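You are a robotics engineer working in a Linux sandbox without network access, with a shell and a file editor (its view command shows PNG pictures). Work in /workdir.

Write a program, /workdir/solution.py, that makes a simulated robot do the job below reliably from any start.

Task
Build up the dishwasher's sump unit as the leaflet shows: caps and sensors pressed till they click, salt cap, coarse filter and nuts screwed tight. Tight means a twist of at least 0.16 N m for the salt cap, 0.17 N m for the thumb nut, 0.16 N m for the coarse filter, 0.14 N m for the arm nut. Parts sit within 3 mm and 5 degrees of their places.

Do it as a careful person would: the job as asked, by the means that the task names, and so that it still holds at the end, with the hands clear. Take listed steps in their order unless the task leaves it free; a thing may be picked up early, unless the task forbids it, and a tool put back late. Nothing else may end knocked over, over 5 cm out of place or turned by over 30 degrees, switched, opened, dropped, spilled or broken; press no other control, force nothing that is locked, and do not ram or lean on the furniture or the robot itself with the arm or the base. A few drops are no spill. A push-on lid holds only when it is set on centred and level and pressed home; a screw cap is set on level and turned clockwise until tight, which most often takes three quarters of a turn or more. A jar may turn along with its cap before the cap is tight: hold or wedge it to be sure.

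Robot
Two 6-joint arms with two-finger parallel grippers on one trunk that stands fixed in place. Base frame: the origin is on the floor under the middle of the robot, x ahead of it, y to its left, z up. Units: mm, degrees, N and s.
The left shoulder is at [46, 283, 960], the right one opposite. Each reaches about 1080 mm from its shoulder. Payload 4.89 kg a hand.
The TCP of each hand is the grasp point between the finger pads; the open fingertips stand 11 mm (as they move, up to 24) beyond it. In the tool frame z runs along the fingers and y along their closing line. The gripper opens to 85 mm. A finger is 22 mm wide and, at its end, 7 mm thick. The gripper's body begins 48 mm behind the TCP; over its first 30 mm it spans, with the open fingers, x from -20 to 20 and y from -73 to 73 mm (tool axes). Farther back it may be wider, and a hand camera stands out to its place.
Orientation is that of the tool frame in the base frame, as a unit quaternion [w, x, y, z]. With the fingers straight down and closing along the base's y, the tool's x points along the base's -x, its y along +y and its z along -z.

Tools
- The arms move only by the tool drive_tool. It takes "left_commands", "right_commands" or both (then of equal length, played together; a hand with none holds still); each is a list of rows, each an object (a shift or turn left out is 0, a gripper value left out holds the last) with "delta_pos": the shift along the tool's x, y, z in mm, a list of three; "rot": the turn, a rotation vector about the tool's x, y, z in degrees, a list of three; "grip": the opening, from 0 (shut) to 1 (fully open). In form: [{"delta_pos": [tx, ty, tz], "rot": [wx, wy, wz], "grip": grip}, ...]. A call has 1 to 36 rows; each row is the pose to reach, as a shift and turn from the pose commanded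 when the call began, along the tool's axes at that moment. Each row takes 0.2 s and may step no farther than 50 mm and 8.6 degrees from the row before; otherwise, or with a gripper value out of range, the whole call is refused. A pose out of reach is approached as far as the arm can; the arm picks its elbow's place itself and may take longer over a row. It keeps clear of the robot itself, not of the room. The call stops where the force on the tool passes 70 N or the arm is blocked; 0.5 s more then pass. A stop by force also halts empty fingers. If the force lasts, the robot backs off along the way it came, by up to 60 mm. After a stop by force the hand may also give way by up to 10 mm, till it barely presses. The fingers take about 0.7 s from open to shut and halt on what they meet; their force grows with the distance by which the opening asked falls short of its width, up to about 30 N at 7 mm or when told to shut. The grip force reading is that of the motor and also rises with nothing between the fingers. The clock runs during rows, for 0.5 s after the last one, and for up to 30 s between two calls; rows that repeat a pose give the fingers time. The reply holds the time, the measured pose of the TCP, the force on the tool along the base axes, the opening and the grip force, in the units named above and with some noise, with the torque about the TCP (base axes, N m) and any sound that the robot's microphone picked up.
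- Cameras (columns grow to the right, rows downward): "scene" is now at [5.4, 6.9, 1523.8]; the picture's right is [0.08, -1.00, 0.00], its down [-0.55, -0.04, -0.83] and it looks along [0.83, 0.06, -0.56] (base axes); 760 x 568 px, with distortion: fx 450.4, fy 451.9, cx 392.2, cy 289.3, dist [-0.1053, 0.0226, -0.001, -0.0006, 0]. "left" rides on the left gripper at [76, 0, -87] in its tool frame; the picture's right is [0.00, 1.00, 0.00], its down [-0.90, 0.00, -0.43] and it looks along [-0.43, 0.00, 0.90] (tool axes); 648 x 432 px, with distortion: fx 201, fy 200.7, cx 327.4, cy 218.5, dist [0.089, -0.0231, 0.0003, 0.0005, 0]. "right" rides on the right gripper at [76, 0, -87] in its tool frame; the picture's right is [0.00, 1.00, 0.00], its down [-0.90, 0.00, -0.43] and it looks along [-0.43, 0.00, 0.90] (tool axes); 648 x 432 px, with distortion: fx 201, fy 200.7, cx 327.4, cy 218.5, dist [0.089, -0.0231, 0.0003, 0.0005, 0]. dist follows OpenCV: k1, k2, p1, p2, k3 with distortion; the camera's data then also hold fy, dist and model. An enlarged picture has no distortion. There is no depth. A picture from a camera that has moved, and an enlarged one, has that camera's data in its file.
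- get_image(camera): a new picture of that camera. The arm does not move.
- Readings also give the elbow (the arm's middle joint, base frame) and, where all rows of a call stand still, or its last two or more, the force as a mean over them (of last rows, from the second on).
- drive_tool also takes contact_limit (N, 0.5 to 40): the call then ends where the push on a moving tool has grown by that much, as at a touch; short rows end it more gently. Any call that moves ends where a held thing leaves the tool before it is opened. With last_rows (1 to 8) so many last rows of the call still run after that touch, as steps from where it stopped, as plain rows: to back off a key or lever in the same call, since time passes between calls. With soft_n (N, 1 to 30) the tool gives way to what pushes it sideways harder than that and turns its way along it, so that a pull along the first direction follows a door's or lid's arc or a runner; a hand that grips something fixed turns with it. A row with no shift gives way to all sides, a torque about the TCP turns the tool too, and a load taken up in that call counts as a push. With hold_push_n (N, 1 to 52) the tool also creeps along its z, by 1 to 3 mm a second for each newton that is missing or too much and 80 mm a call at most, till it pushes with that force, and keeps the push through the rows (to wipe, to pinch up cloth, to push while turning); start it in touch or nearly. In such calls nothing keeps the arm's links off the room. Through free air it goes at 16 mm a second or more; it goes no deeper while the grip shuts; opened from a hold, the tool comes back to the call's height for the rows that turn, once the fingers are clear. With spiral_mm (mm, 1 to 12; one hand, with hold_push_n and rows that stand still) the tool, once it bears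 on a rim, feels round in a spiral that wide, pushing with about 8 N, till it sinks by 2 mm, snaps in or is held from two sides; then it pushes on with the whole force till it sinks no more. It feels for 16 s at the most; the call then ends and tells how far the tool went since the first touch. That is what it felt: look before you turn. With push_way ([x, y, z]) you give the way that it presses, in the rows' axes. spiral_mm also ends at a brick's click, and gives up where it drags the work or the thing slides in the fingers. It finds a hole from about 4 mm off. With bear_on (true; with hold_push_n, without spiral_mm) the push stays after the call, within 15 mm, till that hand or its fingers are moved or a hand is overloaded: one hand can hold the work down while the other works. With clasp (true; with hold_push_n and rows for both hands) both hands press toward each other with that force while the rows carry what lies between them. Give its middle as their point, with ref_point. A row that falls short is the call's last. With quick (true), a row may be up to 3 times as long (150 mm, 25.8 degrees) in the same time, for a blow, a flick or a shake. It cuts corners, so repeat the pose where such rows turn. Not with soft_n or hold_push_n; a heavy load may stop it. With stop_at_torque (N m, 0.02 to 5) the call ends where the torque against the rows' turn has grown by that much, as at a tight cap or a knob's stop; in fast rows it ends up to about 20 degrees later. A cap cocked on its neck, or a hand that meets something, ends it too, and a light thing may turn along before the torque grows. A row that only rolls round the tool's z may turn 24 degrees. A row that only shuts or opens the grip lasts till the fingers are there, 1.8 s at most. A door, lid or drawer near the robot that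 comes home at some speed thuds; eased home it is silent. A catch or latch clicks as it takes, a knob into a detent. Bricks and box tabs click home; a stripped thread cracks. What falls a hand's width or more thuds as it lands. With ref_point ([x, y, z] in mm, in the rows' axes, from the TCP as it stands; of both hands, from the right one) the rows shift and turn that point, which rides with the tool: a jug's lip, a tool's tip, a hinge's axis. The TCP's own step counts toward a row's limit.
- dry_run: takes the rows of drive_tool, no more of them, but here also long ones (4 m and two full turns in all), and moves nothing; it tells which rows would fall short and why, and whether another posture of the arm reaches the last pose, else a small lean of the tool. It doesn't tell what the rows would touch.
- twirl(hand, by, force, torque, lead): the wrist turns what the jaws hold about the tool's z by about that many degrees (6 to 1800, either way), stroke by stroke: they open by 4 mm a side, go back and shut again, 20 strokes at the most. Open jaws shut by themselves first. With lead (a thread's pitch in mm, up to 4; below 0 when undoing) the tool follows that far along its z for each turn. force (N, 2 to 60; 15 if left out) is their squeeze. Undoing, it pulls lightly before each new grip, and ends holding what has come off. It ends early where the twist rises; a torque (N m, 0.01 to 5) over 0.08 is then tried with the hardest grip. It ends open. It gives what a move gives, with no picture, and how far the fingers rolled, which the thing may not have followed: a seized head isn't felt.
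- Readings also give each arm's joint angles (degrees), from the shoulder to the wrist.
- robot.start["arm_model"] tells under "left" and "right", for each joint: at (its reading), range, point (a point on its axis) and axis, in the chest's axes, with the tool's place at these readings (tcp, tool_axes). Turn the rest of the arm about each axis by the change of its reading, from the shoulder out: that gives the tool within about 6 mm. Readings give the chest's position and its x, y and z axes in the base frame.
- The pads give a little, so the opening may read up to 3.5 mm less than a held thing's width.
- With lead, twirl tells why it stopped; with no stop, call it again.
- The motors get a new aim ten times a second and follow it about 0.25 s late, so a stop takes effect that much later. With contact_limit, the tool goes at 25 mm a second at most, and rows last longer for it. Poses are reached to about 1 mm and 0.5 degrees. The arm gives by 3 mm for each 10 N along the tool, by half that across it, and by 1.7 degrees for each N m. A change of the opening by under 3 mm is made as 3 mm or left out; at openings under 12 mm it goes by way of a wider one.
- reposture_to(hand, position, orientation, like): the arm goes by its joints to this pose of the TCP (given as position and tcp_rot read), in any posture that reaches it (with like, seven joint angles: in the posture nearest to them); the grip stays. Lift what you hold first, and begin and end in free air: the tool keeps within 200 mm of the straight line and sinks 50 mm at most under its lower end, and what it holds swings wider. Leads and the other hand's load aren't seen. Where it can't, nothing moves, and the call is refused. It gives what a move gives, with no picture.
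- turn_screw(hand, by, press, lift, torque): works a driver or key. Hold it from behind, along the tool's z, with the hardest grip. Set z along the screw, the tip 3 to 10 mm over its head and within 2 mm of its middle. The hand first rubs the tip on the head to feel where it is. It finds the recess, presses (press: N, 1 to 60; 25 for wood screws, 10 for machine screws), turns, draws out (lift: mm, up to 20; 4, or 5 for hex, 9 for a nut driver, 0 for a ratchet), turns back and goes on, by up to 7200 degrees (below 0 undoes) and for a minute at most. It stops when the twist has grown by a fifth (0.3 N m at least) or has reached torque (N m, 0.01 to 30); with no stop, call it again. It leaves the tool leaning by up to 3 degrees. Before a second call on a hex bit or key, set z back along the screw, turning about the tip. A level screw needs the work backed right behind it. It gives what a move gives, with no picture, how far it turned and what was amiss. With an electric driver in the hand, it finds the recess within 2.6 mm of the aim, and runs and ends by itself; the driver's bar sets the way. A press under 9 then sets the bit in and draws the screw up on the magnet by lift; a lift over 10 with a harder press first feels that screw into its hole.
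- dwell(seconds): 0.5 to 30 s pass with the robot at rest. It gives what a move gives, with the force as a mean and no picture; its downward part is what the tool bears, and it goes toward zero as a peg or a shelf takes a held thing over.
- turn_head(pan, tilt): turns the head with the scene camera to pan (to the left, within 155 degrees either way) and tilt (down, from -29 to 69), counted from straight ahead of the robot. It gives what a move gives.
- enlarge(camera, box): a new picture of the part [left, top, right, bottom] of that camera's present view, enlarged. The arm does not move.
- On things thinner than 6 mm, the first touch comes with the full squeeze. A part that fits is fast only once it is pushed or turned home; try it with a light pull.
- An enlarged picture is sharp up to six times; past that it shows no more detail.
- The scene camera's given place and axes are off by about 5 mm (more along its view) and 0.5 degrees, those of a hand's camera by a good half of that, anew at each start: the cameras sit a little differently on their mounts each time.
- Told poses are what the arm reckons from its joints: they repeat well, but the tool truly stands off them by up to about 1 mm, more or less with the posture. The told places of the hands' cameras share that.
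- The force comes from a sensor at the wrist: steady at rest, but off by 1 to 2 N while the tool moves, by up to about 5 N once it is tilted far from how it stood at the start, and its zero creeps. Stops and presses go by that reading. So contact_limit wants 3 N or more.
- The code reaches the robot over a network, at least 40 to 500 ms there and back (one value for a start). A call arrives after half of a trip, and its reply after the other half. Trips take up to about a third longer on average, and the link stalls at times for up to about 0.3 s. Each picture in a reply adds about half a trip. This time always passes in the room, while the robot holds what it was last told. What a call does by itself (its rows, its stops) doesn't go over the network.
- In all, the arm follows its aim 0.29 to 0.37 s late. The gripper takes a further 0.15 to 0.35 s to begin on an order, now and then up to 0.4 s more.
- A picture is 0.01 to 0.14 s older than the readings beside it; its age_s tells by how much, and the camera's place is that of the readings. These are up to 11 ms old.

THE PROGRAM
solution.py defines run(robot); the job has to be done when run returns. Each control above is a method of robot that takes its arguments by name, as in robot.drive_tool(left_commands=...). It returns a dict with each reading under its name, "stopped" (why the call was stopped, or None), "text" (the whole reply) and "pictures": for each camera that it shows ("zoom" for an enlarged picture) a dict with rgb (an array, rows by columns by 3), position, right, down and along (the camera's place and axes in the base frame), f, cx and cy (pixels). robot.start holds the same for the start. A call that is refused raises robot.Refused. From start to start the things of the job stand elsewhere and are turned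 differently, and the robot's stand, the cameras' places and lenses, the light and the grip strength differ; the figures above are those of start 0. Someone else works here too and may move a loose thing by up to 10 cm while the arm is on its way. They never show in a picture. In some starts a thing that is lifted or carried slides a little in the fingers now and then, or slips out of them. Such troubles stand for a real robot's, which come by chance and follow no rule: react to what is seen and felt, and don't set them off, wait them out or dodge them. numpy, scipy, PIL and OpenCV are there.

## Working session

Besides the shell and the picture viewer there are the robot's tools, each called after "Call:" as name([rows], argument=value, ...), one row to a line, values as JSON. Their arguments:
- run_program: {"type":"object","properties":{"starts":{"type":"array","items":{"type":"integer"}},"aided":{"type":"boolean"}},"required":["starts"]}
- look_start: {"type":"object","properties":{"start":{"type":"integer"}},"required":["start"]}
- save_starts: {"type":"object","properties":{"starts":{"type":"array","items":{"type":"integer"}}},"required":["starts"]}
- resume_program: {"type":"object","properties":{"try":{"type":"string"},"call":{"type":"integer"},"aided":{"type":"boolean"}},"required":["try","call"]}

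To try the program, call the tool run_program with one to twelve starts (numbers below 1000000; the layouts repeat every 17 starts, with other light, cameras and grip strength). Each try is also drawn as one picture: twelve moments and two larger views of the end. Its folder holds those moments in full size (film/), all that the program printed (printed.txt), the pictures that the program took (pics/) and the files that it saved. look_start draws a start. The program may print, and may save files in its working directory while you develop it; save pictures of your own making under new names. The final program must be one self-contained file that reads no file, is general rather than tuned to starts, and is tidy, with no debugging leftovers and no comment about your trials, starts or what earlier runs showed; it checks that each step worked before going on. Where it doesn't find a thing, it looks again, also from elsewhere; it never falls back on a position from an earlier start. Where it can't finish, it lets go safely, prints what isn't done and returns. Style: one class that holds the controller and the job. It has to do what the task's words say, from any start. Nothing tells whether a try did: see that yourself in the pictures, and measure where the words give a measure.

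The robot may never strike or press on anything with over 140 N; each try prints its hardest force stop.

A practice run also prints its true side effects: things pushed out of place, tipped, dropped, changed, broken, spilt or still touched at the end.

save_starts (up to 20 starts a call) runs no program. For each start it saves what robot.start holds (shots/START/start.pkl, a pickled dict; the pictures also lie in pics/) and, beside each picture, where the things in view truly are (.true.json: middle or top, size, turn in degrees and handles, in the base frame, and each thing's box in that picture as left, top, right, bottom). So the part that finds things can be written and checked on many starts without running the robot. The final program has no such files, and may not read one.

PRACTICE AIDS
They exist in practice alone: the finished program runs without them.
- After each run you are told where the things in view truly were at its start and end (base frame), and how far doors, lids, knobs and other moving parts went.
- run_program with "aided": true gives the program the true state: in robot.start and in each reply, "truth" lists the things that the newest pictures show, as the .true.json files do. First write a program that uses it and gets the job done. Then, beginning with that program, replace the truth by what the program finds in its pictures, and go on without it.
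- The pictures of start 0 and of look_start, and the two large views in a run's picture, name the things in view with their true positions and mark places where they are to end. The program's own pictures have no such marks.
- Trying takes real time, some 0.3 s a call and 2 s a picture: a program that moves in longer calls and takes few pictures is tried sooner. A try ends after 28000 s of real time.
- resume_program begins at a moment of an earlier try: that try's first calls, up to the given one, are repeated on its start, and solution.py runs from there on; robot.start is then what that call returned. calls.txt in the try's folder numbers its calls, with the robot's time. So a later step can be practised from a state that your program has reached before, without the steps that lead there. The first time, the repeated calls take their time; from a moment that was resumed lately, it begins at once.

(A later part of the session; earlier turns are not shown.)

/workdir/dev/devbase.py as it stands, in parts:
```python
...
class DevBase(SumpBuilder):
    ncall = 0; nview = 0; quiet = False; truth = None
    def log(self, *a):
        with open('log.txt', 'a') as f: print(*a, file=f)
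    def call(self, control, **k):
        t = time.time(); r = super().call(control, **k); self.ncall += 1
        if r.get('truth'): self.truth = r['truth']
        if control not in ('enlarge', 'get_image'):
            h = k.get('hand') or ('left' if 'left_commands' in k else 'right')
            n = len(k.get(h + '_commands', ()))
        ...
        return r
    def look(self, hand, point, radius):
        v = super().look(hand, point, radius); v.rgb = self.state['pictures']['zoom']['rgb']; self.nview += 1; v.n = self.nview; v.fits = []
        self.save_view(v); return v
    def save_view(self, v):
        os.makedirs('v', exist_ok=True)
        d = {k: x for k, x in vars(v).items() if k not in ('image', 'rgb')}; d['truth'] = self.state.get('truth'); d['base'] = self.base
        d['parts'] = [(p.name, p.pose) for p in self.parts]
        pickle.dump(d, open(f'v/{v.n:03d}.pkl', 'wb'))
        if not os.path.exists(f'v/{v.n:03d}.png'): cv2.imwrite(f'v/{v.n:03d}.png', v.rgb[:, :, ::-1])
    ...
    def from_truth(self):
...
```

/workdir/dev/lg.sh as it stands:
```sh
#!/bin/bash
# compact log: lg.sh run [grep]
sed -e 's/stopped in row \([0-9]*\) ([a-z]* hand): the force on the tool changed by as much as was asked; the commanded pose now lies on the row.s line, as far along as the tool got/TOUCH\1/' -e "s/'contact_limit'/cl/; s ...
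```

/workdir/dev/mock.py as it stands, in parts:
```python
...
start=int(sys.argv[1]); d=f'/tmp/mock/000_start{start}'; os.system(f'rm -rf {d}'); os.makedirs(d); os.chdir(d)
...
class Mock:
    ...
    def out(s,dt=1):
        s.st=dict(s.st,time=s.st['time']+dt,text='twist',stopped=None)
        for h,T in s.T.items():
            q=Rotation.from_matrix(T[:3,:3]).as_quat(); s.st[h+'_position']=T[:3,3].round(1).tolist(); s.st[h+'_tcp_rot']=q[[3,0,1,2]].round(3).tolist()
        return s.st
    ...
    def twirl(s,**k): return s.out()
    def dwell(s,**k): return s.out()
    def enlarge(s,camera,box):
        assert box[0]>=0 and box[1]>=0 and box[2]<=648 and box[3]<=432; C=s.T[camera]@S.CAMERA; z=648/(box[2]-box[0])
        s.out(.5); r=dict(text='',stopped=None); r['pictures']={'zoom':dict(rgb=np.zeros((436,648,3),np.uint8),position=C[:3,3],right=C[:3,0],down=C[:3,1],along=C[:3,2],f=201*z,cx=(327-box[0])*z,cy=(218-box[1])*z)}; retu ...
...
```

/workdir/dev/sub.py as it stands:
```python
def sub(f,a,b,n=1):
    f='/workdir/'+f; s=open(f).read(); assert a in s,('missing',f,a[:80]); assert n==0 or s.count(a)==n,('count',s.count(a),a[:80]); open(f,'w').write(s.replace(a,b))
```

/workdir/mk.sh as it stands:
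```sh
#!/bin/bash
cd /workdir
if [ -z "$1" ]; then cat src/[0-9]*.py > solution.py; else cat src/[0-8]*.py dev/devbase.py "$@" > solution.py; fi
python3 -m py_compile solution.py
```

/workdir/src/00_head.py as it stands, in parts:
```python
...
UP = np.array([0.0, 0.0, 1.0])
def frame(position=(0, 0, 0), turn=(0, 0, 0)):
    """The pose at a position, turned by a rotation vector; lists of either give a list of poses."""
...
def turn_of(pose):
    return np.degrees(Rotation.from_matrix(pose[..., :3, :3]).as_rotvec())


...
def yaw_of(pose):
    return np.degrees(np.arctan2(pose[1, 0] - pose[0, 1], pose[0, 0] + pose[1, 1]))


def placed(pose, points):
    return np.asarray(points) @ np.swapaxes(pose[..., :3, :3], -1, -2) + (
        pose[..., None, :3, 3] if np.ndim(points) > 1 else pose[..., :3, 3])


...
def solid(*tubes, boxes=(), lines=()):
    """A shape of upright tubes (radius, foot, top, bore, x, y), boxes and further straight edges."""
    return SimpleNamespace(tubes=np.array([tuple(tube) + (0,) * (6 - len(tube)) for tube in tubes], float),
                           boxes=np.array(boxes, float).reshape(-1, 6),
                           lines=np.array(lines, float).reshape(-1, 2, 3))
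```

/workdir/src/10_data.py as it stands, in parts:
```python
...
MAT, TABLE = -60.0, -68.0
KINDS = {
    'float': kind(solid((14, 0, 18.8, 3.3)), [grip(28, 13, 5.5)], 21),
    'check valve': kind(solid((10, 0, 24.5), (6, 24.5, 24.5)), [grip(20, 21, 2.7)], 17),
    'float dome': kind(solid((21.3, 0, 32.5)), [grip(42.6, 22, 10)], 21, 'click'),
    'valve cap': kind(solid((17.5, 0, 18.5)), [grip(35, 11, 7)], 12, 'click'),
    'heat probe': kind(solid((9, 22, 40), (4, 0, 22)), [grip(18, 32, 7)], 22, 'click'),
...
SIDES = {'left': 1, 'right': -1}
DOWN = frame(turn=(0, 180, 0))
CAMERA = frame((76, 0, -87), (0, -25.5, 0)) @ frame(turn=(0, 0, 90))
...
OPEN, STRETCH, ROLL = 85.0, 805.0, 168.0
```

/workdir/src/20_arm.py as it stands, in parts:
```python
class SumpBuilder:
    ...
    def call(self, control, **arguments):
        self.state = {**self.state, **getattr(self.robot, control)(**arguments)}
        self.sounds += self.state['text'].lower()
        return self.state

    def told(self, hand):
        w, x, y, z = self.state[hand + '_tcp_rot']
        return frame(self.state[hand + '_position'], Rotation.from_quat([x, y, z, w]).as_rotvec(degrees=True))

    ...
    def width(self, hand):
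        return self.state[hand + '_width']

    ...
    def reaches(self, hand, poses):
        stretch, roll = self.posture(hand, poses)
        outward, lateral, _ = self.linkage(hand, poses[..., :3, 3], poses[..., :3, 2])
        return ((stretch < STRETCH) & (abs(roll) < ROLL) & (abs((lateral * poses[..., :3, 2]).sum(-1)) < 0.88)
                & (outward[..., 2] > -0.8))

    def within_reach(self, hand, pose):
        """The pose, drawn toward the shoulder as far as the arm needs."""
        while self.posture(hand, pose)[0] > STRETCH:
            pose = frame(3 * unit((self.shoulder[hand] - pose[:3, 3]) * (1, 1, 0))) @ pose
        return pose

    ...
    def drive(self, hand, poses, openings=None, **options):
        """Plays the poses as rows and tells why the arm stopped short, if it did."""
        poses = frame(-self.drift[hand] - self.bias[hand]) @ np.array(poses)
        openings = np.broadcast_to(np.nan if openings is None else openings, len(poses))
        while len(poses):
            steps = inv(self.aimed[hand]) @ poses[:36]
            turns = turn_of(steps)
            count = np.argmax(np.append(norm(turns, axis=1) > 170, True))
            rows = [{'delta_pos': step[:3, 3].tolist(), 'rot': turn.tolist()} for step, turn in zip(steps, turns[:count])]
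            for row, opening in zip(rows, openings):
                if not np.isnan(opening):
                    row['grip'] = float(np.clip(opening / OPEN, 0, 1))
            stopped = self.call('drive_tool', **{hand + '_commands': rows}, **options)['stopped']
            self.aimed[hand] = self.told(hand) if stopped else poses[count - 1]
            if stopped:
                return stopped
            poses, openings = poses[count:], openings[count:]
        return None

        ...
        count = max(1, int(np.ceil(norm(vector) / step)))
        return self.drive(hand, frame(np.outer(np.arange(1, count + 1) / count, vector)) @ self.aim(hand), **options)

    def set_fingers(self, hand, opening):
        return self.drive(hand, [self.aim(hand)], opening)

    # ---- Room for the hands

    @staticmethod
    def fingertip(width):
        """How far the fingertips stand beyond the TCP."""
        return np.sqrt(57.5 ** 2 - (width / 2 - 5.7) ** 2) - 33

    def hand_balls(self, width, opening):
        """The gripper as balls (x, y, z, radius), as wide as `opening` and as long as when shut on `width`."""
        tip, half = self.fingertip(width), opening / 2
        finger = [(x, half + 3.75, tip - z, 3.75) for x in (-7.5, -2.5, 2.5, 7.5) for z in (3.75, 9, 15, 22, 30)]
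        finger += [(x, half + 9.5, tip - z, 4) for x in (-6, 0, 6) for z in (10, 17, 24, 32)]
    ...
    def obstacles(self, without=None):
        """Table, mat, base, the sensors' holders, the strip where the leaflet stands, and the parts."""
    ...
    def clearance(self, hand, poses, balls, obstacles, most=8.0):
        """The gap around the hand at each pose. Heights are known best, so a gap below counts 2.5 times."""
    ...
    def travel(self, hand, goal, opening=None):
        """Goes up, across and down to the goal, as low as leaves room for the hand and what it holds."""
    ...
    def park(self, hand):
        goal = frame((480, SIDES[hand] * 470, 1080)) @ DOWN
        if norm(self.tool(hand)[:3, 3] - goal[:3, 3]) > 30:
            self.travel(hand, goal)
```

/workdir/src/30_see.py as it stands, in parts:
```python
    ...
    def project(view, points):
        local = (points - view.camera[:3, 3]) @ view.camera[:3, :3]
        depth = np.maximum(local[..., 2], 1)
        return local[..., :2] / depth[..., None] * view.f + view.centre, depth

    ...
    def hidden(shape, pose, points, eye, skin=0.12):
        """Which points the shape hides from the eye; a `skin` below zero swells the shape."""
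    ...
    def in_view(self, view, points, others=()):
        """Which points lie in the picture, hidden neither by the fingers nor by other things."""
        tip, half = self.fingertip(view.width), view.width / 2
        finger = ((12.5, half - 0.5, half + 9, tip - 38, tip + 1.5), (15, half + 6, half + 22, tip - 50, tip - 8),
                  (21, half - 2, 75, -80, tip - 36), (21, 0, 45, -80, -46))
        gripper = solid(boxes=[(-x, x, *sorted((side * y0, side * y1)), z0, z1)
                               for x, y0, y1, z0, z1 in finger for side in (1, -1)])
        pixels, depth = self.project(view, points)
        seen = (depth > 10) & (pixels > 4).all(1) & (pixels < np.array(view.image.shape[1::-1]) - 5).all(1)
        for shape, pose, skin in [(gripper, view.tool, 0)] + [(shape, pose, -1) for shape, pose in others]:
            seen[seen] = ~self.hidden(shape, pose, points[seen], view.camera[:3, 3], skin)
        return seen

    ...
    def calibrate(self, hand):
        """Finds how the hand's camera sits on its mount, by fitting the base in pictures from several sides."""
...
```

```bash
cd /workdir && dev/lg.sh 012_start28 | sed -n '/^#6[4-9] /,/^#85 /p' | cut -c1-420; dev/lg.sh 012_start62 | sed -n '/^#9[6-9] /,$p' | cut -c1-260
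```

```text
#65 t93 r drive19 p[675.7 49.5 824.1] F[0.0, 0.7, 0.9] T[-0.09, 0.0, 0.0] w85.1/0.0 
 fit spray arm v[27] d[-0.58 0.49 -0. ] r[-0. 0. 0.] score 0.62 at [-155.08 -0.87 -60.03]
#67 t98 r drive18 p[674.7 50.2 823.8] F[0.0, -0.1, 0.4] T[0.01, 0.0, 0.02] w85.1/0.0 
 fit spray arm v[28] d[ 0.32 0.85 -0. ] r[-0. 0. -0.] score 0.59 at [-154.76 -0.02 -60.03]
#69 t101 r drive23 p[674.7 71.8 844.2] F[-0.2, 0.0, 0.3] T[0.0, -0.03, 0.01] w43.2/0.2 right hand out of reach, approached as far as the arm can: row 11 (row 11: the arm would meet the other arm; short by 1.0 mm and 4.0 degrees)
 fit spray arm v[29] d[-0.34 -0.49 -0.01] r[-0. -0. -0.03] score 0.62 at [-155.1 -0.51 -60.04]
#71 t103 r drive1 {cl: 8} p[674.9 71.8 807.5] F[0.2, -0.1, 0.8] T[0.03, 0.01, 0.0] w43.2/0.0 
#72 t105 r drive4 {cl: 6} p[675.1 71.9 793.9] F[0.0, 0.2, 1.1] T[-0.02, -0.01, 0.01] w43.2/0.1 
#73 t107 r drive1 p[675.1 71.9 793.9] F[-0.3, 0.5, 0.8] T[-0.06, -0.05, 0.01] w0.0/27.8 
 fit spray arm v[30] d[-0.47 -0. 0.05] r[ 0.05 1.12 -0.06] score 0.28 at [-149.74 -21.77 -59.59]
 fit spray arm v[30] d[-0.41 -0.06 0. ] r[0.01 0.03 0.09] score 0.29 at [-149.43 -21.78 -59.84]
#75 t108 r drive3 p[674.9 71.8 838.5] F[-0.1, 0.0, -0.3] T[0.0, -0.01, -0.01] w0.0/28.4 [ 22.8 -20.51 44.76] 
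#76 t111 r drive10 p[666. 93.5 818.8] F[0.1, 0.4, 0.6] T[-0.04, 0.01, 0.01] w0.0/28.0 [-32.09 27.39 25.17] 
#77 t113 r drive4 {cl: 4} p[666. 93.6 811. ] F[-0.6, 0.6, 1.2] T[-0.06, -0.08, 0.0] w0.0/27.5 [-32.09 27.49 17.37] 
#78 t114 r drive1 p[666. 93.6 810.9] F[-0.4, 0.4, 1.1] T[-0.05, -0.06, 0.0] w43.2/0.0 [-32.09 27.49 17.27] 
#79 t115 r drive1 p[666.8 93. 835.9] F[-0.9, 0.3, 0.7] T[-0.04, -0.12, -0.02] w43.2/0.0 right hand out of reach, approached as far as the arm can: row 1 (row 1: the arm would meet the other arm; short by 15.0 mm and 0.0 degrees)
plan left 0 11.713597094323305 [-0. -0. 24.14]
#80 t118 r drive17 p[422.7 96.5 938.7] F[-0.3, -0.3, 0.2] T[0.06, -0.05, 0.02] w43.2/0.0 right hand out of reach, approached as far as the arm can: row 7 (row 7: the arm would meet the other arm; short by 15.0 mm and 0.0 degrees)
#81 t120 l drive7 p[624.5 76.1 840.2] F[0.3, -0.4, 0.1] T[0.07, 0.05, 0.02] w54.4/0.0 
 fit spray arm v[31] d[-0.61 0.16 -0. ] r[-0. 0. -0.34] score 0.20 at [-205.28 26.15 -42.66]
#83 t122 l drive1 {cl: 8} p[624.2 76.1 815.1] F[0.4, -0.2, -0.1] T[0.02, 0.08, 0.02] w54.4/0.0 left hand out of reach, approached as far as the arm can: row 1 (row 1: the arm would meet the other arm; short by 11.0 mm and 0.0 degrees)
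#84 t123 l drive4 {cl: 6} p[624.2 76.1 815.2] F[0.2, -0.4, 0.0] T[0.06, 0.05, 0.01] w54.4/0.1 left hand out of reach, approached as far as the arm can: row 1 (row 1: the arm would meet the other arm; short by 4.0 mm and 0.0 degrees)
#85 t124 l drive1 p[624.2 76.1 815.2] F[0.1, -0.1, -0.1] T[0.02, 0.04, 0.01] w0.0/28.9 
#96 t144 r drive3 p[793.3 -12.4 852.2] F[-0.4, -0.1, 0.4] T[0.02, -0.04, 0.15] w12.0/23.7 [-0.9 -0.49 1.28] 
#97 t146 r drive3 p[793.3 -12.3 852.2] F[-0.2, 0.1, 1.0] T[-0.02, -0.03, 0.19] w12.0/23.7 [-0.89 -0.39 1.28] 
#98 t147 r drive3 p[793.3 -12.3 852.1] F[0.0, -0.3, 0.8] T[0.04, -0.01, 0.2] w12.0/24.0 [-0.89 -0.4 1.18] 
#99 t149 r drive3 p[793.3 -12.3 852.1] F[-0.5, -0.3, 0.6] T[0.02, -0.07, 0.25] w12.0/23.2 [-0.85 -0.54 1.18] 
#100 t150 r drive3 p[793.3 -12.3 852. ] F[-0.2, -0.1, 0.7] T[0.0, -0.03, 0.29] w12.0/24.0 [-0.85 -0.54 1.08] 
#101 t152 r drive3 p[793.3 -12.4 852. ] F[-3.1, 4.2, 0.5] T[0.01, -0.05, 0.29] w12.0/23.5 [-0.88 -0.5 1.08] 
#102 t153 r drive3 p[793.4 -12.6 851.9] F[-3.0, 7.8, 0.8] T[-0.04, -0.05, 0.26] w12.0/24.0 [-1.03 -0.19 0.98] right hand out of reach, approached as far as the arm can: row 1 (row 1: joint 6 at its end (1 is at the shoulder); short by 1.0 mm and 3.0 degrees)
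#103 t154 r drive3 p[793.4 -12.7 851.9] F[-2.3, 10.3, 0.8] T[-0.04, -0.02, 0.25] w12.0/24.3 [-1.2 -0.18 0.98] right hand out of reach, approached as far as the arm can: row 1 (row 1: joint 6 at its end (1 is at the shoulder); short by 1.0 mm and 3.0 degrees)
#104 t155 r drive3 p[793.5 -12.8 851.9] F[-2.4, 12.7, 0.8] T[0.01, -0.03, 0.24] w12.0/23.7 [-1.16 -0.01 0.99] right hand out of reach, approached as far as the arm can: row 1 (row 1: joint 6 at its end (1 is at the shoulder); short by 1.0 mm and 3.0 degrees)
#105 t156 r drive3 p[793.6 -13.2 852. ] F[-5.8, 14.5, 0.9] T[0.04, -0.05, 0.3] w12.4/24.1 [-1.31 0.11 1.1 ] right hand out of reach, approached as far as the arm can: row 1 (row 1: joint 6 at its end (1 is at the shoulder); short by 1.0 mm and 3.0 degrees)
#106 t157 r drive3 p[793.7 -13.4 851.9] F[-5.1, 16.4, 0.7] T[0.09, 0.01, 0.23] w12.4/24.3 [-1.3 0.32 1.01] right hand out of reach, approached as far as the arm can: row 1 (row 1: joint 6 at its end (1 is at the shoulder); short by 1.0 mm and 3.0 degrees)
#107 t158 r drive3 p[793.7 -13.5 851.9] F[-4.6, 19.3, 0.7] T[0.07, 0.04, 0.22] w12.4/23.9 [-1.33 0.36 1.01] right hand out of reach, approached as far as the arm can: row 1 (row 1: joint 6 at its end (1 is at the shoulder); short by 1.0 mm and 3.0 degrees)
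#108 t159 r drive3 p[793.9 -14.2 851.9] F[-4.1, 19.6, 0.3] T[0.04, 0.02, 0.3] w12.4/23.8 [-1.4 0.32 1.04] right hand out of reach, approached as far as the arm can: row 1 (row 1: joint 6 at its end (1 is at the shoulder); short by 1.0 mm and 3.0 degrees)
#109 t160 r drive3 p[794.5 -16.4 851.8] F[-6.4, 16.9, 0.4] T[0.03, -0.09, 0.31] w12.4/23.3 [-0.64 -1.99 0.93] right hand out of reach, approached as far as the arm can: row 1 (row 1: joint 6 at its end (1 is at the shoulder); short by 1.0 mm and 3.0 degrees)
#110 t161 r drive3 p[794.6 -16.9 852.1] F[-4.8, 17.3, 0.2] T[0.0, 0.02, 0.19] w12.4/24.2 [-0.54 -2.49 1.23] right hand out of reach, approached as far as the arm can: row 1 (row 1: joint 6 at its end (1 is at the shoulder); short by 1.0 mm and 3.0 degrees)
#111 t162 r drive3 p[795.2 -19.7 852. ] F[-5.8, 16.3, 0.5] T[-0.15, -0.06, 0.28] w12.8/23.9 [-0.32 -4.8 1.16] right hand out of reach, approached as far as the arm can: row 1 (row 1: joint 6 at its end (1 is at the shoulder); short by 1.0 mm and 3.0 degrees)
#112 t164 r drive1 p[795.2 -19.6 852.1] F[-0.5, 0.4, 0.5] T[-0.06, -0.07, -0.01] w22.5/0.1 [-0.26 -4.97 1.25] 
#113 t166 r drive3 p[798.5 -27.3 893.1] F[-0.3, -0.1, 0.4] T[0.01, -0.04, -0.04] w22.5/0.2 
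 fit coarse filter v[35] d[0.45 0.15 0.84] r[-0. 0. -0.] score 0.51 at [-35.98 -62.35 -23.59]
```

```bash
cd /workdir && ls runs/006_start0 runs/006_start0/* | head -70; cat dev/mont.py; sed -n 1,60p runs/006_start0/solution.py | head -80
```

```text
runs/006_start0/ba_left0.pkl
runs/006_start0/ba_left0.png
runs/006_start0/ba_left1.pkl
runs/006_start0/ba_left1.png
runs/006_start0/ba_left2.pkl
runs/006_start0/ba_left2.png
runs/006_start0/ba_left3.pkl
runs/006_start0/ba_left3.png
runs/006_start0/ba_right0.pkl
runs/006_start0/ba_right0.png
runs/006_start0/ba_right1.pkl
runs/006_start0/ba_right1.png
runs/006_start0/ba_right2.pkl
runs/006_start0/ba_right2.png
runs/006_start0/ba_right3.pkl
runs/006_start0/ba_right3.png
runs/006_start0/bb_left0.pkl
runs/006_start0/bb_left0.png
runs/006_start0/bb_left1.pkl
runs/006_start0/bb_left1.png
runs/006_start0/bb_left2.pkl
runs/006_start0/bb_left2.png
runs/006_start0/bb_left3.pkl
runs/006_start0/bb_left3.png
runs/006_start0/bb_right0.pkl
runs/006_start0/bb_right0.png
runs/006_start0/bb_right1.pkl
runs/006_start0/bb_right1.png
runs/006_start0/bb_right2.pkl
runs/006_start0/bb_right2.png
runs/006_start0/bb_right3.pkl
runs/006_start0/bb_right3.png
runs/006_start0/bw_left0.pkl
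runs/006_start0/bw_left0.png
runs/006_start0/bw_left1.pkl
runs/006_start0/bw_left1.png
runs/006_start0/bw_left2.pkl
runs/006_start0/bw_left2.png
runs/006_start0/bw_left3.pkl
runs/006_start0/bw_left3.png
runs/006_start0/bw_right0.pkl
runs/006_start0/bw_right0.png
runs/006_start0/bw_right1.pkl
runs/006_start0/bw_right1.png
runs/006_start0/bw_right2.pkl
runs/006_start0/bw_right2.png
runs/006_start0/bw_right3.pkl
runs/006_start0/bw_right3.png
runs/006_start0/calls.txt
runs/006_start0/film.png
runs/006_start0/log.txt
runs/006_start0/p00_float.pkl
runs/006_start0/p00_float.png
runs/006_start0/p01_diverterdisc.pkl
runs/006_start0/p01_diverterdisc.png
runs/006_start0/p02_finefilter.pkl
runs/006_start0/p02_finefilter.png
runs/006_start0/p03_steelscreen.pkl
runs/006_start0/p03_steelscreen.png
runs/006_start0/p04_bearingring.pkl
runs/006_start0/p04_bearingring.png
runs/006_start0/p05_sprayarm.pkl
runs/006_start0/p05_sprayarm.png
runs/006_start0/p06_valvecap.pkl
runs/006_start0/p06_valvecap.png
runs/006_start0/p07_heatprobe.pkl
runs/006_start0/p07_heatprobe.png
runs/006_start0/p08_floatdome.pkl
runs/006_start0/p08_floatdome.png
runs/006_start0/p09_thumbnut.pkl
import sys,cv2,numpy as np,os
def mont(files,out,cols=3,w=520):
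    ims=[]
    for f in files:
        im=cv2.imread(f) if isinstance(f,str) else f
        h=int(w*2/3); sc=min(w/im.shape[1],h/im.shape[0]); im=cv2.resize(im,None,fx=sc,fy=sc,interpolation=cv2.INTER_AREA if sc<1 else cv2.INTER_CUBIC)
        c=np.zeros((h,w,3),np.uint8); c[:min(h,im.shape[0]),:min(w,im.shape[1])]=im[:h,:w]
        if isinstance(f,str): cv2.putText(c,os.path.basename(f)[:-4],(3,14),0,.5,(0,255,255),1)
        ims.append(c)
    while len(ims)%cols: ims.append(ims[0]*0)
    cv2.imwrite(out,np.vstack([np.hstack(ims[i:i+cols]) for i in range(0,len(ims),cols)]))
if __name__=='__main__': mont(sys.argv[4:],sys.argv[1],int(sys.argv[2]),int(sys.argv[3]))
import numpy as np, cv2, time, pickle
from scipy.spatial.transform import Rotation as Rot
def qR(q): return Rot.from_quat([q[1],q[2],q[3],q[0]]).as_matrix()
def rv(v): return Rot.from_rotvec(np.radians(v)).as_matrix()
DOWN=np.diag([-1.,1,-1])
def tool(yaw=0,pitch=0): return rv([0,0,yaw])@rv([0,-pitch,0])@DOWN
class B:
    def __init__(s,robot): s.r=robot; s.st=robot.start; s.log=[]
    def pose(s,h): return np.array(s.st[h+'_position'],float),qR(s.st[h+'_tcp_rot'])
    def call(s,name,**k):
        t=time.time(); r=getattr(s.r,name)(**k)
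        if 'left_position' in r: s.st=r
        s.dt=time.time()-t
        return r
    def go(s,h,p,R=None,grip=None,step=40,rstep=8,hold=0,**k):
        while True:
            p0,R0=s.pose(h)
            if R is None: R=R0
            d=R0.T@(np.array(p,float)-p0); w=np.degrees(Rot.from_matrix(R0.T@R).as_rotvec())
            n=max(1,int(np.ceil(max(np.linalg.norm(d)/step,np.linalg.norm(w)/rstep))))
            m=min(n,36-hold)
            rows=[dict(delta_pos=(d*i/n).tolist(),rot=(w*i/n).tolist()) for i in range(1,m+1)]
            rows+=[dict(rows[-1]) for _ in range(hold)]
            if grip is not None:
                for r in rows: r['grip']=grip/85
            r=s.call('drive_tool',**{h+'_commands':rows},**k)
            if m==n or r['stopped']: return r
    def rep(s,h,tag=''):
        r=s.st
        print(tag,'t',r['time'],'p',r[h+'_position'],'q',r[h+'_tcp_rot'],'F',r[h+'_wrist_force'],'T',r[h+'_ft_torque'],'w',r[h+'_width'],r[h+'_grip_force'],'stop',r['stopped'],'dt %.1f'%s.dt,file=open('log.txt','a'))
    def shot(s,cam,name,pt=None,half=40,box=None):
        if pt is not None:
            p,R=s.pose(cam); c=p+R@[76,0,-87]; A=np.array([[0,1,0],[-.9023,0,-.4311],[-.4311,0,.9023]])
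            v=A@R.T@(np.array(pt)-c); x,y=v[:2]/v[2]; r2=x*x+y*y; k=1+.089*r2-.0231*r2*r2
            u,w=327.4+201*x*k,218.5+201*y*k; hh=half*201/v[2]
            hh=min(max(hh,36),215); u=np.clip(u,1.5*hh+.1,648-1.5*hh-.1); w=np.clip(w,hh+.1,432-hh-.1)
            box=[u-1.5*hh,w-hh,u+1.5*hh,w+hh]
        r=s.call('enlarge',camera=cam,box=[float(b) for b in box]) if box is not None else s.call('get_image',camera=cam)
        pic=r['pictures']['zoom' if box is not None else cam]
        cv2.imwrite(name+'.png',pic['rgb'][:,:,::-1])
        pickle.dump(dict(pic=pic,st={k:v for k,v in s.st.items() if k not in('pictures',)},truth=r.get('truth')),open(name+'.pkl','wb'))
        return r
    def go2(s,T,step=45,rstep=8,hold=0):
        D={}
        for h,(p,R) in T.items():
            p0,R0=s.pose(h); D[h]=(R0.T@(np.array(p,float)-p0),np.degrees(Rot.from_matrix(R0.T@R).as_rotvec()))
        n=max(max(1,int(np.ceil(max(np.linalg.norm(d)/step,np.linalg.norm(w)/rstep)))) for d,w in D.values())
        return s.call('drive_tool',**{h+'_commands':[dict(delta_pos=(d*min(i,n)/n).tolist(),rot=(w*min(i,n)/n).tolist()) for i in range(1,n+1+hold)] for h,(d,w) in D.items()})
def run(robot):
    t0=time.time()
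    b=B(robot); T=robot.start['truth']
    sx,sy,_=[t for t in T if t['name']=='spray arm'][0]['centre']
    b.go2({'left':([sx+80,sy+270,1000],tool()),'right':([sx+80,sy-270,1000],tool())},hold=1); b.rep('left')
    for h,sg in (('left',1),('right',-1)):
        b.shot(h,f's_{h}')
        b.shot(h,f'z_{h}0',[sx+10,sy+sg*290,750],115)
        b.shot(h,f'z_{h}1',[sx+190,sy+sg*290,750],115)
    k=0
    for dx,yaw in ((30,0),(150,0)):
        b.go2({'left':([sx+dx,sy+300,890],tool(yaw)),'right':([sx+dx,sy-280,890],tool(yaw))},hold=1); b.rep('left')
```

```bash
cd /workdir && python3 dev/mont.py /tmp/m.png 2 648 runs/006_start0/z_left0.png runs/006_start0/z_left1.png runs/006_start9/z_right0.png runs/006_start9/z_right1.png runs/006_start12/s_left.png runs/006_start12/s_right.png; python3 dev/mont.py /tmp/m2.png 4 400 runs/006_start0/p*.png; ls runs/006_start0 | grep png | grep -v '^b[abw]' | tr '\n' ' '
```

```text
film.png p00_float.png p01_diverterdisc.png p02_finefilter.png p03_steelscreen.png p04_bearingring.png p05_sprayarm.png p06_valvecap.png p07_heatprobe.png p08_floatdome.png p09_thumbnut.png p10_checkvalve.png p11_divertercover.png p12_bearingring.png p13_soilsensor.png p14_heatprobe.png p15_saltcap.png p16_thumbnut.png p17_thumbnut.png p18_coarsefilter.png s_left.png s_right.png z_left0.png z_left1.png z_right0.png z_right1.png 
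```

View /tmp/m.png

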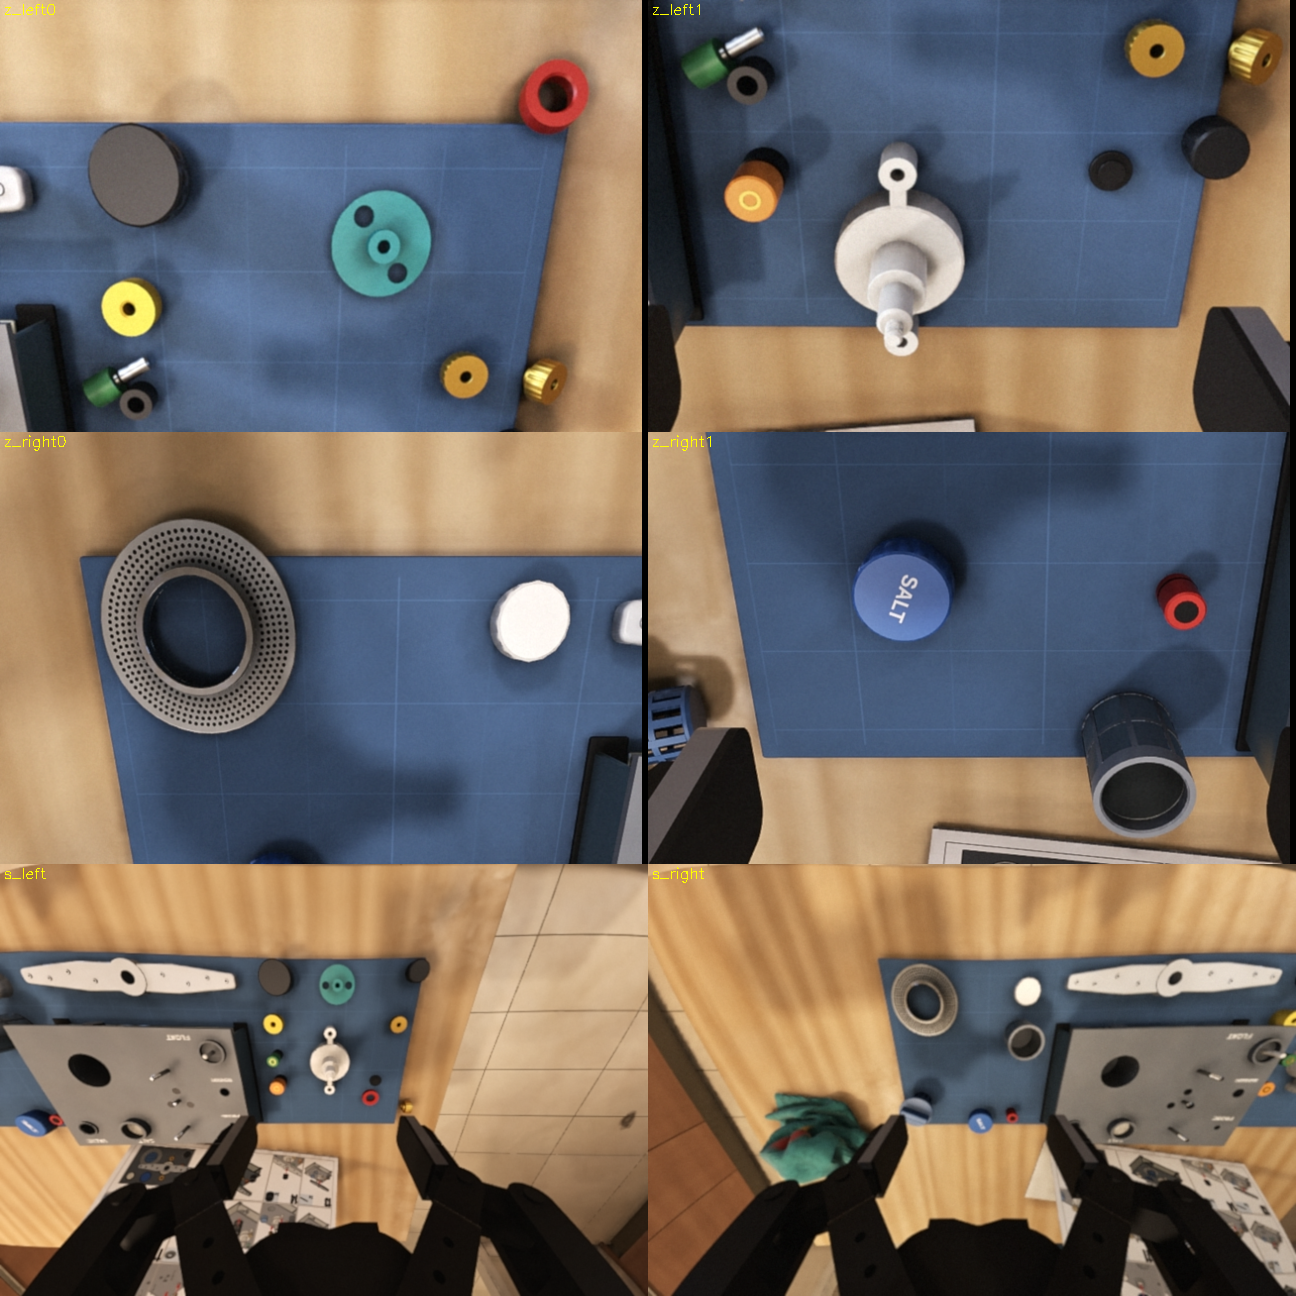

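View /tmp/m2.png

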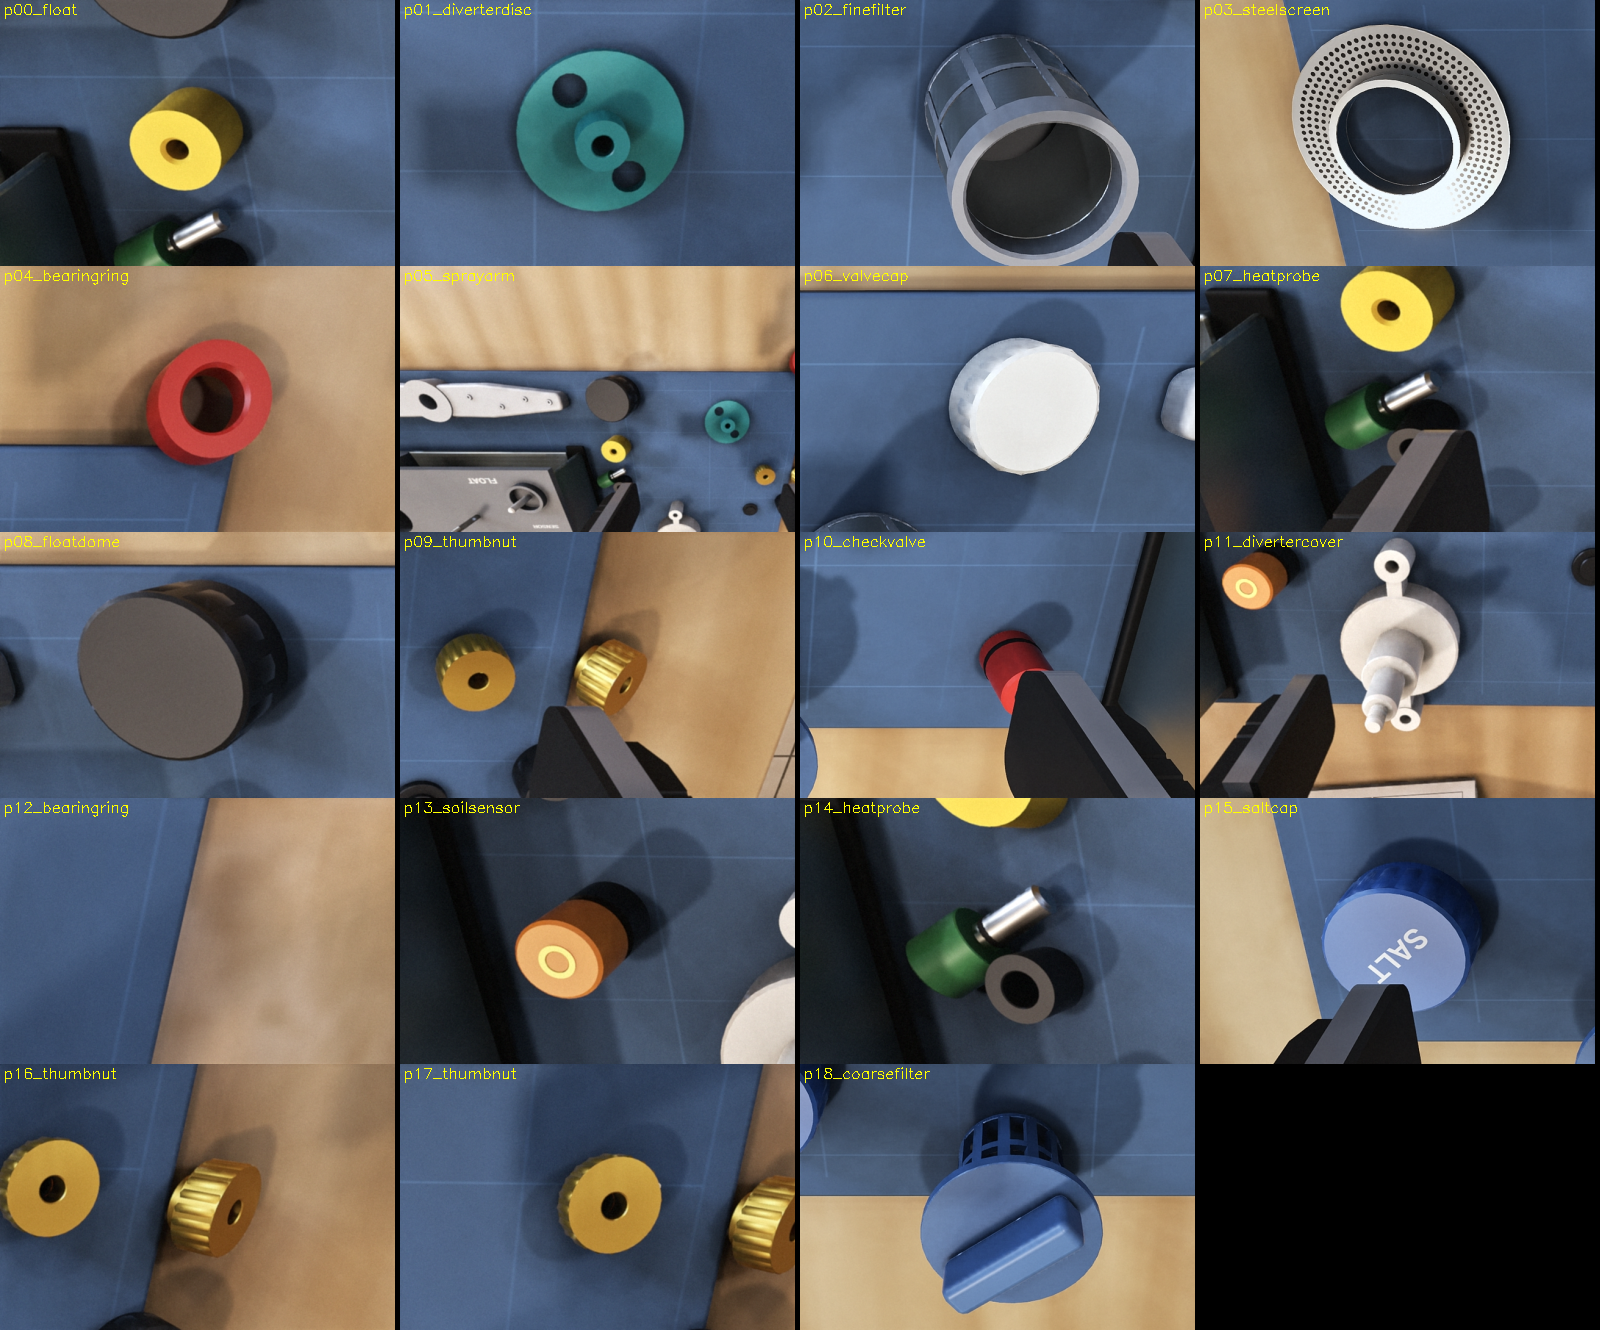

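```bash
cd /workdir && cat > /tmp/e.py <<'EOF'
import sys; sys.path.insert(0,'/workdir/dev')
from sub import sub
sub('src/20_arm.py','''            stopped = self.call('drive_tool', **{hand + '_commands': rows}, **options)['stopped']
            self.aimed[hand] = self.told(hand) if stopped else poses[count - 1]
''','''            reply = self.call('drive_tool', **{hand + '_commands': rows}, **options)
            stopped, miss = reply['stopped'], inv(poses[count - 1]) @ self.told(hand)
            if not stopped and 'out of reach' in reply['text'] and max(norm(miss[:3, 3]), norm(turn_of(miss))) > 1.5:
                stopped = 'out of reach'
            self.aimed[hand] = self.told(hand) if stopped else poses[count - 1]
''')
s=open('/workdir/src/30_see.py').read()
a=s.index('    def look(self'); b=s.index('    @staticmethod\n    def project')
s=s[:a]+'''    def picture(self, camera, box):
        picture = self.call('enlarge', camera=camera, box=list(map(float, box)))['pictures']['zoom']
        axes = Rotation.from_matrix(np.column_stack([picture['right'], picture['down'], picture['along']]))
        return SimpleNamespace(image=cv2.GaussianBlur(picture['rgb'].astype(np.float32), (0, 0), 0.8), source=camera,
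                               camera=frame(picture['position'], axes.as_rotvec(degrees=True)), f=picture['f'],
                               centre=np.array([picture['cx'], picture['cy']]), fingers=[], maps=None)

    def look(self, hand, point, radius):
        """An enlarged picture of what lies within `radius` of a point."""
        lens = self.lens[hand]
        x, y, depth = placed(inv(self.tool(hand) @ self.mount[hand]), point)
        square = min((x * x + y * y) / depth ** 2, 3)
        scale = lens['f'] / max(depth, 20) * (1 + lens['dist'][0] * square + lens['dist'][1] * square ** 2)
        size = np.array(lens['rgb'].shape[1::-1], float)
        half = size * np.clip(radius * scale * np.sqrt(1 + square) / size[1], 1 / 12, 0.495)
        middle = np.clip((lens['cx'] + scale * x, lens['cy'] + scale * y), half + 0.1, size - half - 0.1)
        view = self.picture(hand, np.append(middle - half, middle + half))
        tool = view.camera @ inv(CAMERA)
        self.drift[hand] = tool[:3, 3] - self.told(hand)[:3, 3]
        view.tool = frame(self.bias[hand]) @ tool
        view.camera, view.fingers = view.tool @ self.mount[hand], [(self.gripper(self.width(hand)), view.tool)]
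        return view

    def gripper(self, width):
        """The shape of the fingers, as far as they get in the camera's way."""
        tip, half = self.fingertip(width), width / 2
        finger = ((12.5, half - 0.5, half + 9, tip - 38, tip + 1.5), (15, half + 6, half + 22, tip - 50, tip - 8),
                  (21, half - 2, 75, -80, tip - 36), (21, 0, 45, -80, -46))
        return solid(boxes=[(-x, x, *sorted((side * y0, side * y1)), z0, z1)
                            for x, y0, y1, z0, z1 in finger for side in (1, -1)])

    def face(self, hand, point, distance, aside):
        """Brings the hand's camera to about `distance` from a point, moved `aside` by that share of the distance."""
        poses = np.array([frame(point, (0, -lean, 0)) @ frame((76 - 0.15 * far, aside * distance, far - 87)) @ DOWN
                          for far in distance + np.arange(0, 200, 40) for lean in range(0, 60, 10)])
        gaps = self.clearance(hand, poses, self.hand_balls(30, OPEN), self.obstacles(), 30)
        usable = np.flatnonzero(self.reaches(hand, poses) & (gaps > 22))
        self.travel(hand, poses[usable[0]] if len(usable) else self.within_reach(hand, poses[-4]), OPEN)

'''+s[b:]
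a=s.index('        tip, half = self.fingertip(view.width)'); b=s.index('        pixels, depth = self.project(view, points)\n        seen')
s=s[:a]+s[b:]
s=s.replace('''        for shape, pose, skin in [(gripper, view.tool, 0)] + [(shape, pose, -1) for shape, pose in others]:
            seen[seen] = ~self.hidden(shape, pose, points[seen], view.camera[:3, 3], skin)
''','''        for things, skin in ((view.fingers, 0), (others, -1)):
            for shape, pose in things:
                seen[seen] = ~self.hidden(shape, pose, points[seen], view.camera[:3, 3], skin)
''')
open('/workdir/src/30_see.py','w').write(s)
sub('dev/devbase.py','''    def look(self, hand, point, radius):
        v = super().look(hand, point, radius); v.rgb = self.state['pictures']['zoom']['rgb']; self.nview += 1; v.n = self.nview; v.fits = []
        self.save_view(v); return v
''','''    def picture(self, camera, box):
        v = super().picture(camera, box); v.rgb = self.state['pictures']['zoom']['rgb']; self.nview += 1; v.n = self.nview; v.fits = []; v.tag = self.tag; v.call = self.ncall
        self.save_view(v); return v
    def look(self, hand, point, radius):
        v = super().look(hand, point, radius); self.save_view(v); return v
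''')
sub('dev/devbase.py',"quiet = False; truth = None","quiet = False; truth = None; tag = ''")
sub('dev/devbase.py',"if k not in ('image', 'rgb')}","if k not in ('image', 'rgb', 'maps')}")
sub('dev/mock.py',"C=s.T[camera]@S.CAMERA;","C=s.T.get(camera,np.eye(4))@S.CAMERA;")
sub('dev/mock.py',"assert box[0]>=0 and box[1]>=0 and box[2]<=648 and box[3]<=432;","assert camera=='scene' or box[0]>=0 and box[1]>=0 and box[2]<=648 and box[3]<=432;")
sub('dev/mock.py',"    def dwell","    def turn_head(s,**k): return s.out()\n    def dwell")
EOF
python3 /tmp/e.py
cat > dev/exp3.py <<'EOF'
class Dev(DevBase):
    def go(self):
        self.from_truth(); truth_parts = self.parts; self.parts = []
        self.park('right'); self.park('left')
        self.call('turn_head', pan=0, tilt=42); self.tag = 'scene'
        self.picture('scene', (1, 1, 759, 567)); self.picture('scene', (130, 100, 630, 474))
        self.tag = 'cal'
        for hand in SIDES:
            b, s = self.calibrate(hand); self.log('cal', s, b[:3,3], turn_of(b))
            if hand == 'left': self.base = frame(b[:3,3], UP*yaw_of(b))
            else: self.bias[hand] = self.base[:3,3]-b[:3,3]
            self.tag = 'survey'; sg = SIDES[hand]
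            for aside in (-0.4, 0.4):
                self.face(hand, placed(self.base, (-50, sg*315, MAT)), 380, sg*aside)
                for y in (315, 0)[:1 + (aside < 0)]:
                    for x in (-135, 35): self.look(hand, placed(self.base, (x, sg*y, MAT + 10)), 120)
            for t in self.robot.start['truth']:
                if t['name'] in KINDS and t['tilt'] > 3 and (t['centre'][1] - self.base[1,3])*sg > 0:
                    self.tag = 'near ' + t['name']
                    for aside in (-0.4, 0.4):
                        self.face(hand, t['centre'], 190, aside); self.look(hand, t['centre'], 50)
            self.park(hand); self.tag = 'cal'
        pickle.dump(self.robot.start['truth'], open('truth.pkl', 'wb'))
        self.call('turn_head', pan=150, tilt=-20)
def run(robot):
    d = Dev(robot)
    try: d.go()
    except Exception: d.log(traceback.format_exc())
EOF
./mk.sh dev/exp3.py && for s in 0 9 16; do python3 dev/mock.py $s; done
```

```text
0 sim time 80.4 ok
9 sim time 77.39999999999999 ok
16 sim time 70.39999999999999 ok
```

Call:
run_program(starts=[0,9], aided=true)

```text
start 0: the program ran to its end; ended at 84 s after 60 calls; force stops 0; side effects: none; picture: runs/013_start0/film.png
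truly, at the start (base frame, mm): check valve middle [950.0, -180.0, 760.0], turned -40.0 degrees; float middle [782.0, 187.0, 757.0], turned -90.0 degrees; diverter disc middle [751.0, 320.0, 755.0], turned 35.0 degrees; diverter cover middle [929.0, 253.0, 789.0], turned -90.0 degrees; fine filter middle [785.0, -223.0, 777.0], turned -10.0 degrees; steel screen middle [762.0, -367.0, 754.0], turned 17.0 degrees; bearing ring middle [684.0, 399.0, 749.0], turned -21.0 degrees; spray arm middle [725.0, 0.0, 756.0], turned -90.0 degrees; valve cap middle [725.0, -185.0, 757.0], turned -90.0 degrees; soil sensor middle [885.0, 185.0, 765.0], turned -90.0 degrees; heat probe middle [822.0, 175.0, 757.0], turned 30.0 degrees; float dome middle [720.0, 200.0, 764.0], turned -90.0 degrees; salt cap middle [932.0, -369.0, 758.0], turned -48.0 degrees; thumb nut middle [824.0, 420.0, 750.0], turned -169.0 degrees; thumb nut middle [819.0, 371.0, 755.0], turned -173.0 degrees; coarse filter middle [964.0, -281.0, 778.0], turned 127.0 degrees
truly, at the end (base frame, mm): check valve middle [950.0, -180.0, 760.0], turned -40.0 degrees; float middle [782.0, 187.0, 757.0], turned -90.0 degrees; diverter disc middle [751.0, 320.0, 755.0], turned 35.0 degrees; diverter cover middle [929.0, 253.0, 789.0], turned -90.0 degrees; fine filter middle [785.0, -223.0, 777.0], turned -10.0 degrees; steel screen middle [762.0, -367.0, 754.0], turned 17.0 degrees; bearing ring middle [684.0, 399.0, 749.0], turned -21.0 degrees; spray arm middle [725.0, 0.0, 756.0], turned -90.0 degrees; valve cap middle [725.0, -185.0, 757.0], turned -90.0 degrees; soil sensor middle [885.0, 185.0, 765.0], turned -90.0 degrees; heat probe middle [822.0, 175.0, 757.0], turned 30.0 degrees; float dome middle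 [720.0, 200.0, 764.0], turned -90.0 degrees; salt cap middle [932.0, -369.0, 758.0], turned -48.0 degrees; thumb nut middle [824.0, 420.0, 750.0], turned -169.0 degrees; thumb nut middle [819.0, 371.0, 755.0], turned -173.0 degrees; coarse filter middle [964.0, -281.0, 778.0], turned 127.0 degrees

start 9: the program ran to its end; ended at 67 s after 56 calls; force stops 0; side effects: none; picture: runs/013_start9/film.png
truly, at the start (base frame, mm): check valve middle [830.0, -35.0, 760.0], turned -90.0 degrees; float middle [915.0, 337.0, 757.0], turned 38.0 degrees; diverter disc middle [908.0, 456.0, 755.0], turned -128.0 degrees; diverter cover middle [795.0, 425.0, 789.0], turned -90.0 degrees; fine filter middle [914.0, -54.0, 777.0], turned 57.0 degrees; steel screen middle [680.0, -203.0, 754.0], turned 37.0 degrees; bearing ring middle [767.0, 512.0, 752.0], turned -41.0 degrees; spray arm middle [675.0, 150.0, 756.0], turned -90.0 degrees; valve cap middle [675.0, -35.0, 757.0], turned -90.0 degrees; soil sensor middle [835.0, 335.0, 765.0], turned -90.0 degrees; heat probe middle [785.0, 335.0, 768.0], turned -90.0 degrees; float dome middle [699.0, 353.0, 764.0], turned 99.0 degrees; salt cap middle [825.0, -171.0, 758.0], turned -22.0 degrees; thumb nut middle [717.0, 500.0, 755.0], turned 117.0 degrees; thumb nut middle [725.0, 570.0, 749.0], turned -92.0 degrees; coarse filter middle [903.0, -315.0, 765.0], turned -16.0 degrees
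truly, at the end (base frame, mm): check valve middle [830.0, -35.0, 760.0], turned -90.0 degrees; float middle [915.0, 337.0, 757.0], turned 38.0 degrees; diverter disc middle [908.0, 456.0, 755.0], turned -128.0 degrees; diverter cover middle [795.0, 425.0, 789.0], turned -90.0 degrees; fine filter middle [914.0, -54.0, 777.0], turned 57.0 degrees; steel screen middle [680.0, -203.0, 754.0], turned 37.0 degrees; bearing ring middle [767.0, 512.0, 752.0], turned -41.0 degrees; spray arm middle [675.0, 150.0, 756.0], turned -90.0 degrees; valve cap middle [675.0, -35.0, 757.0], turned -90.0 degrees; soil sensor middle [835.0, 335.0, 765.0], turned -90.0 degrees; heat probe middle [785.0, 335.0, 768.0], turned -90.0 degrees; float dome middle [699.0, 353.0, 764.0], turned 99.0 degrees; salt cap middle [825.0, -171.0, 758.0], turned -22.0 degrees; thumb nut middle [717.0, 500.0, 755.0], turned 117.0 degrees; thumb nut middle [725.0, 570.0, 749.0], turned -92.0 degrees; coarse filter middle [903.0, -315.0, 765.0], turned -16.0 degrees
```

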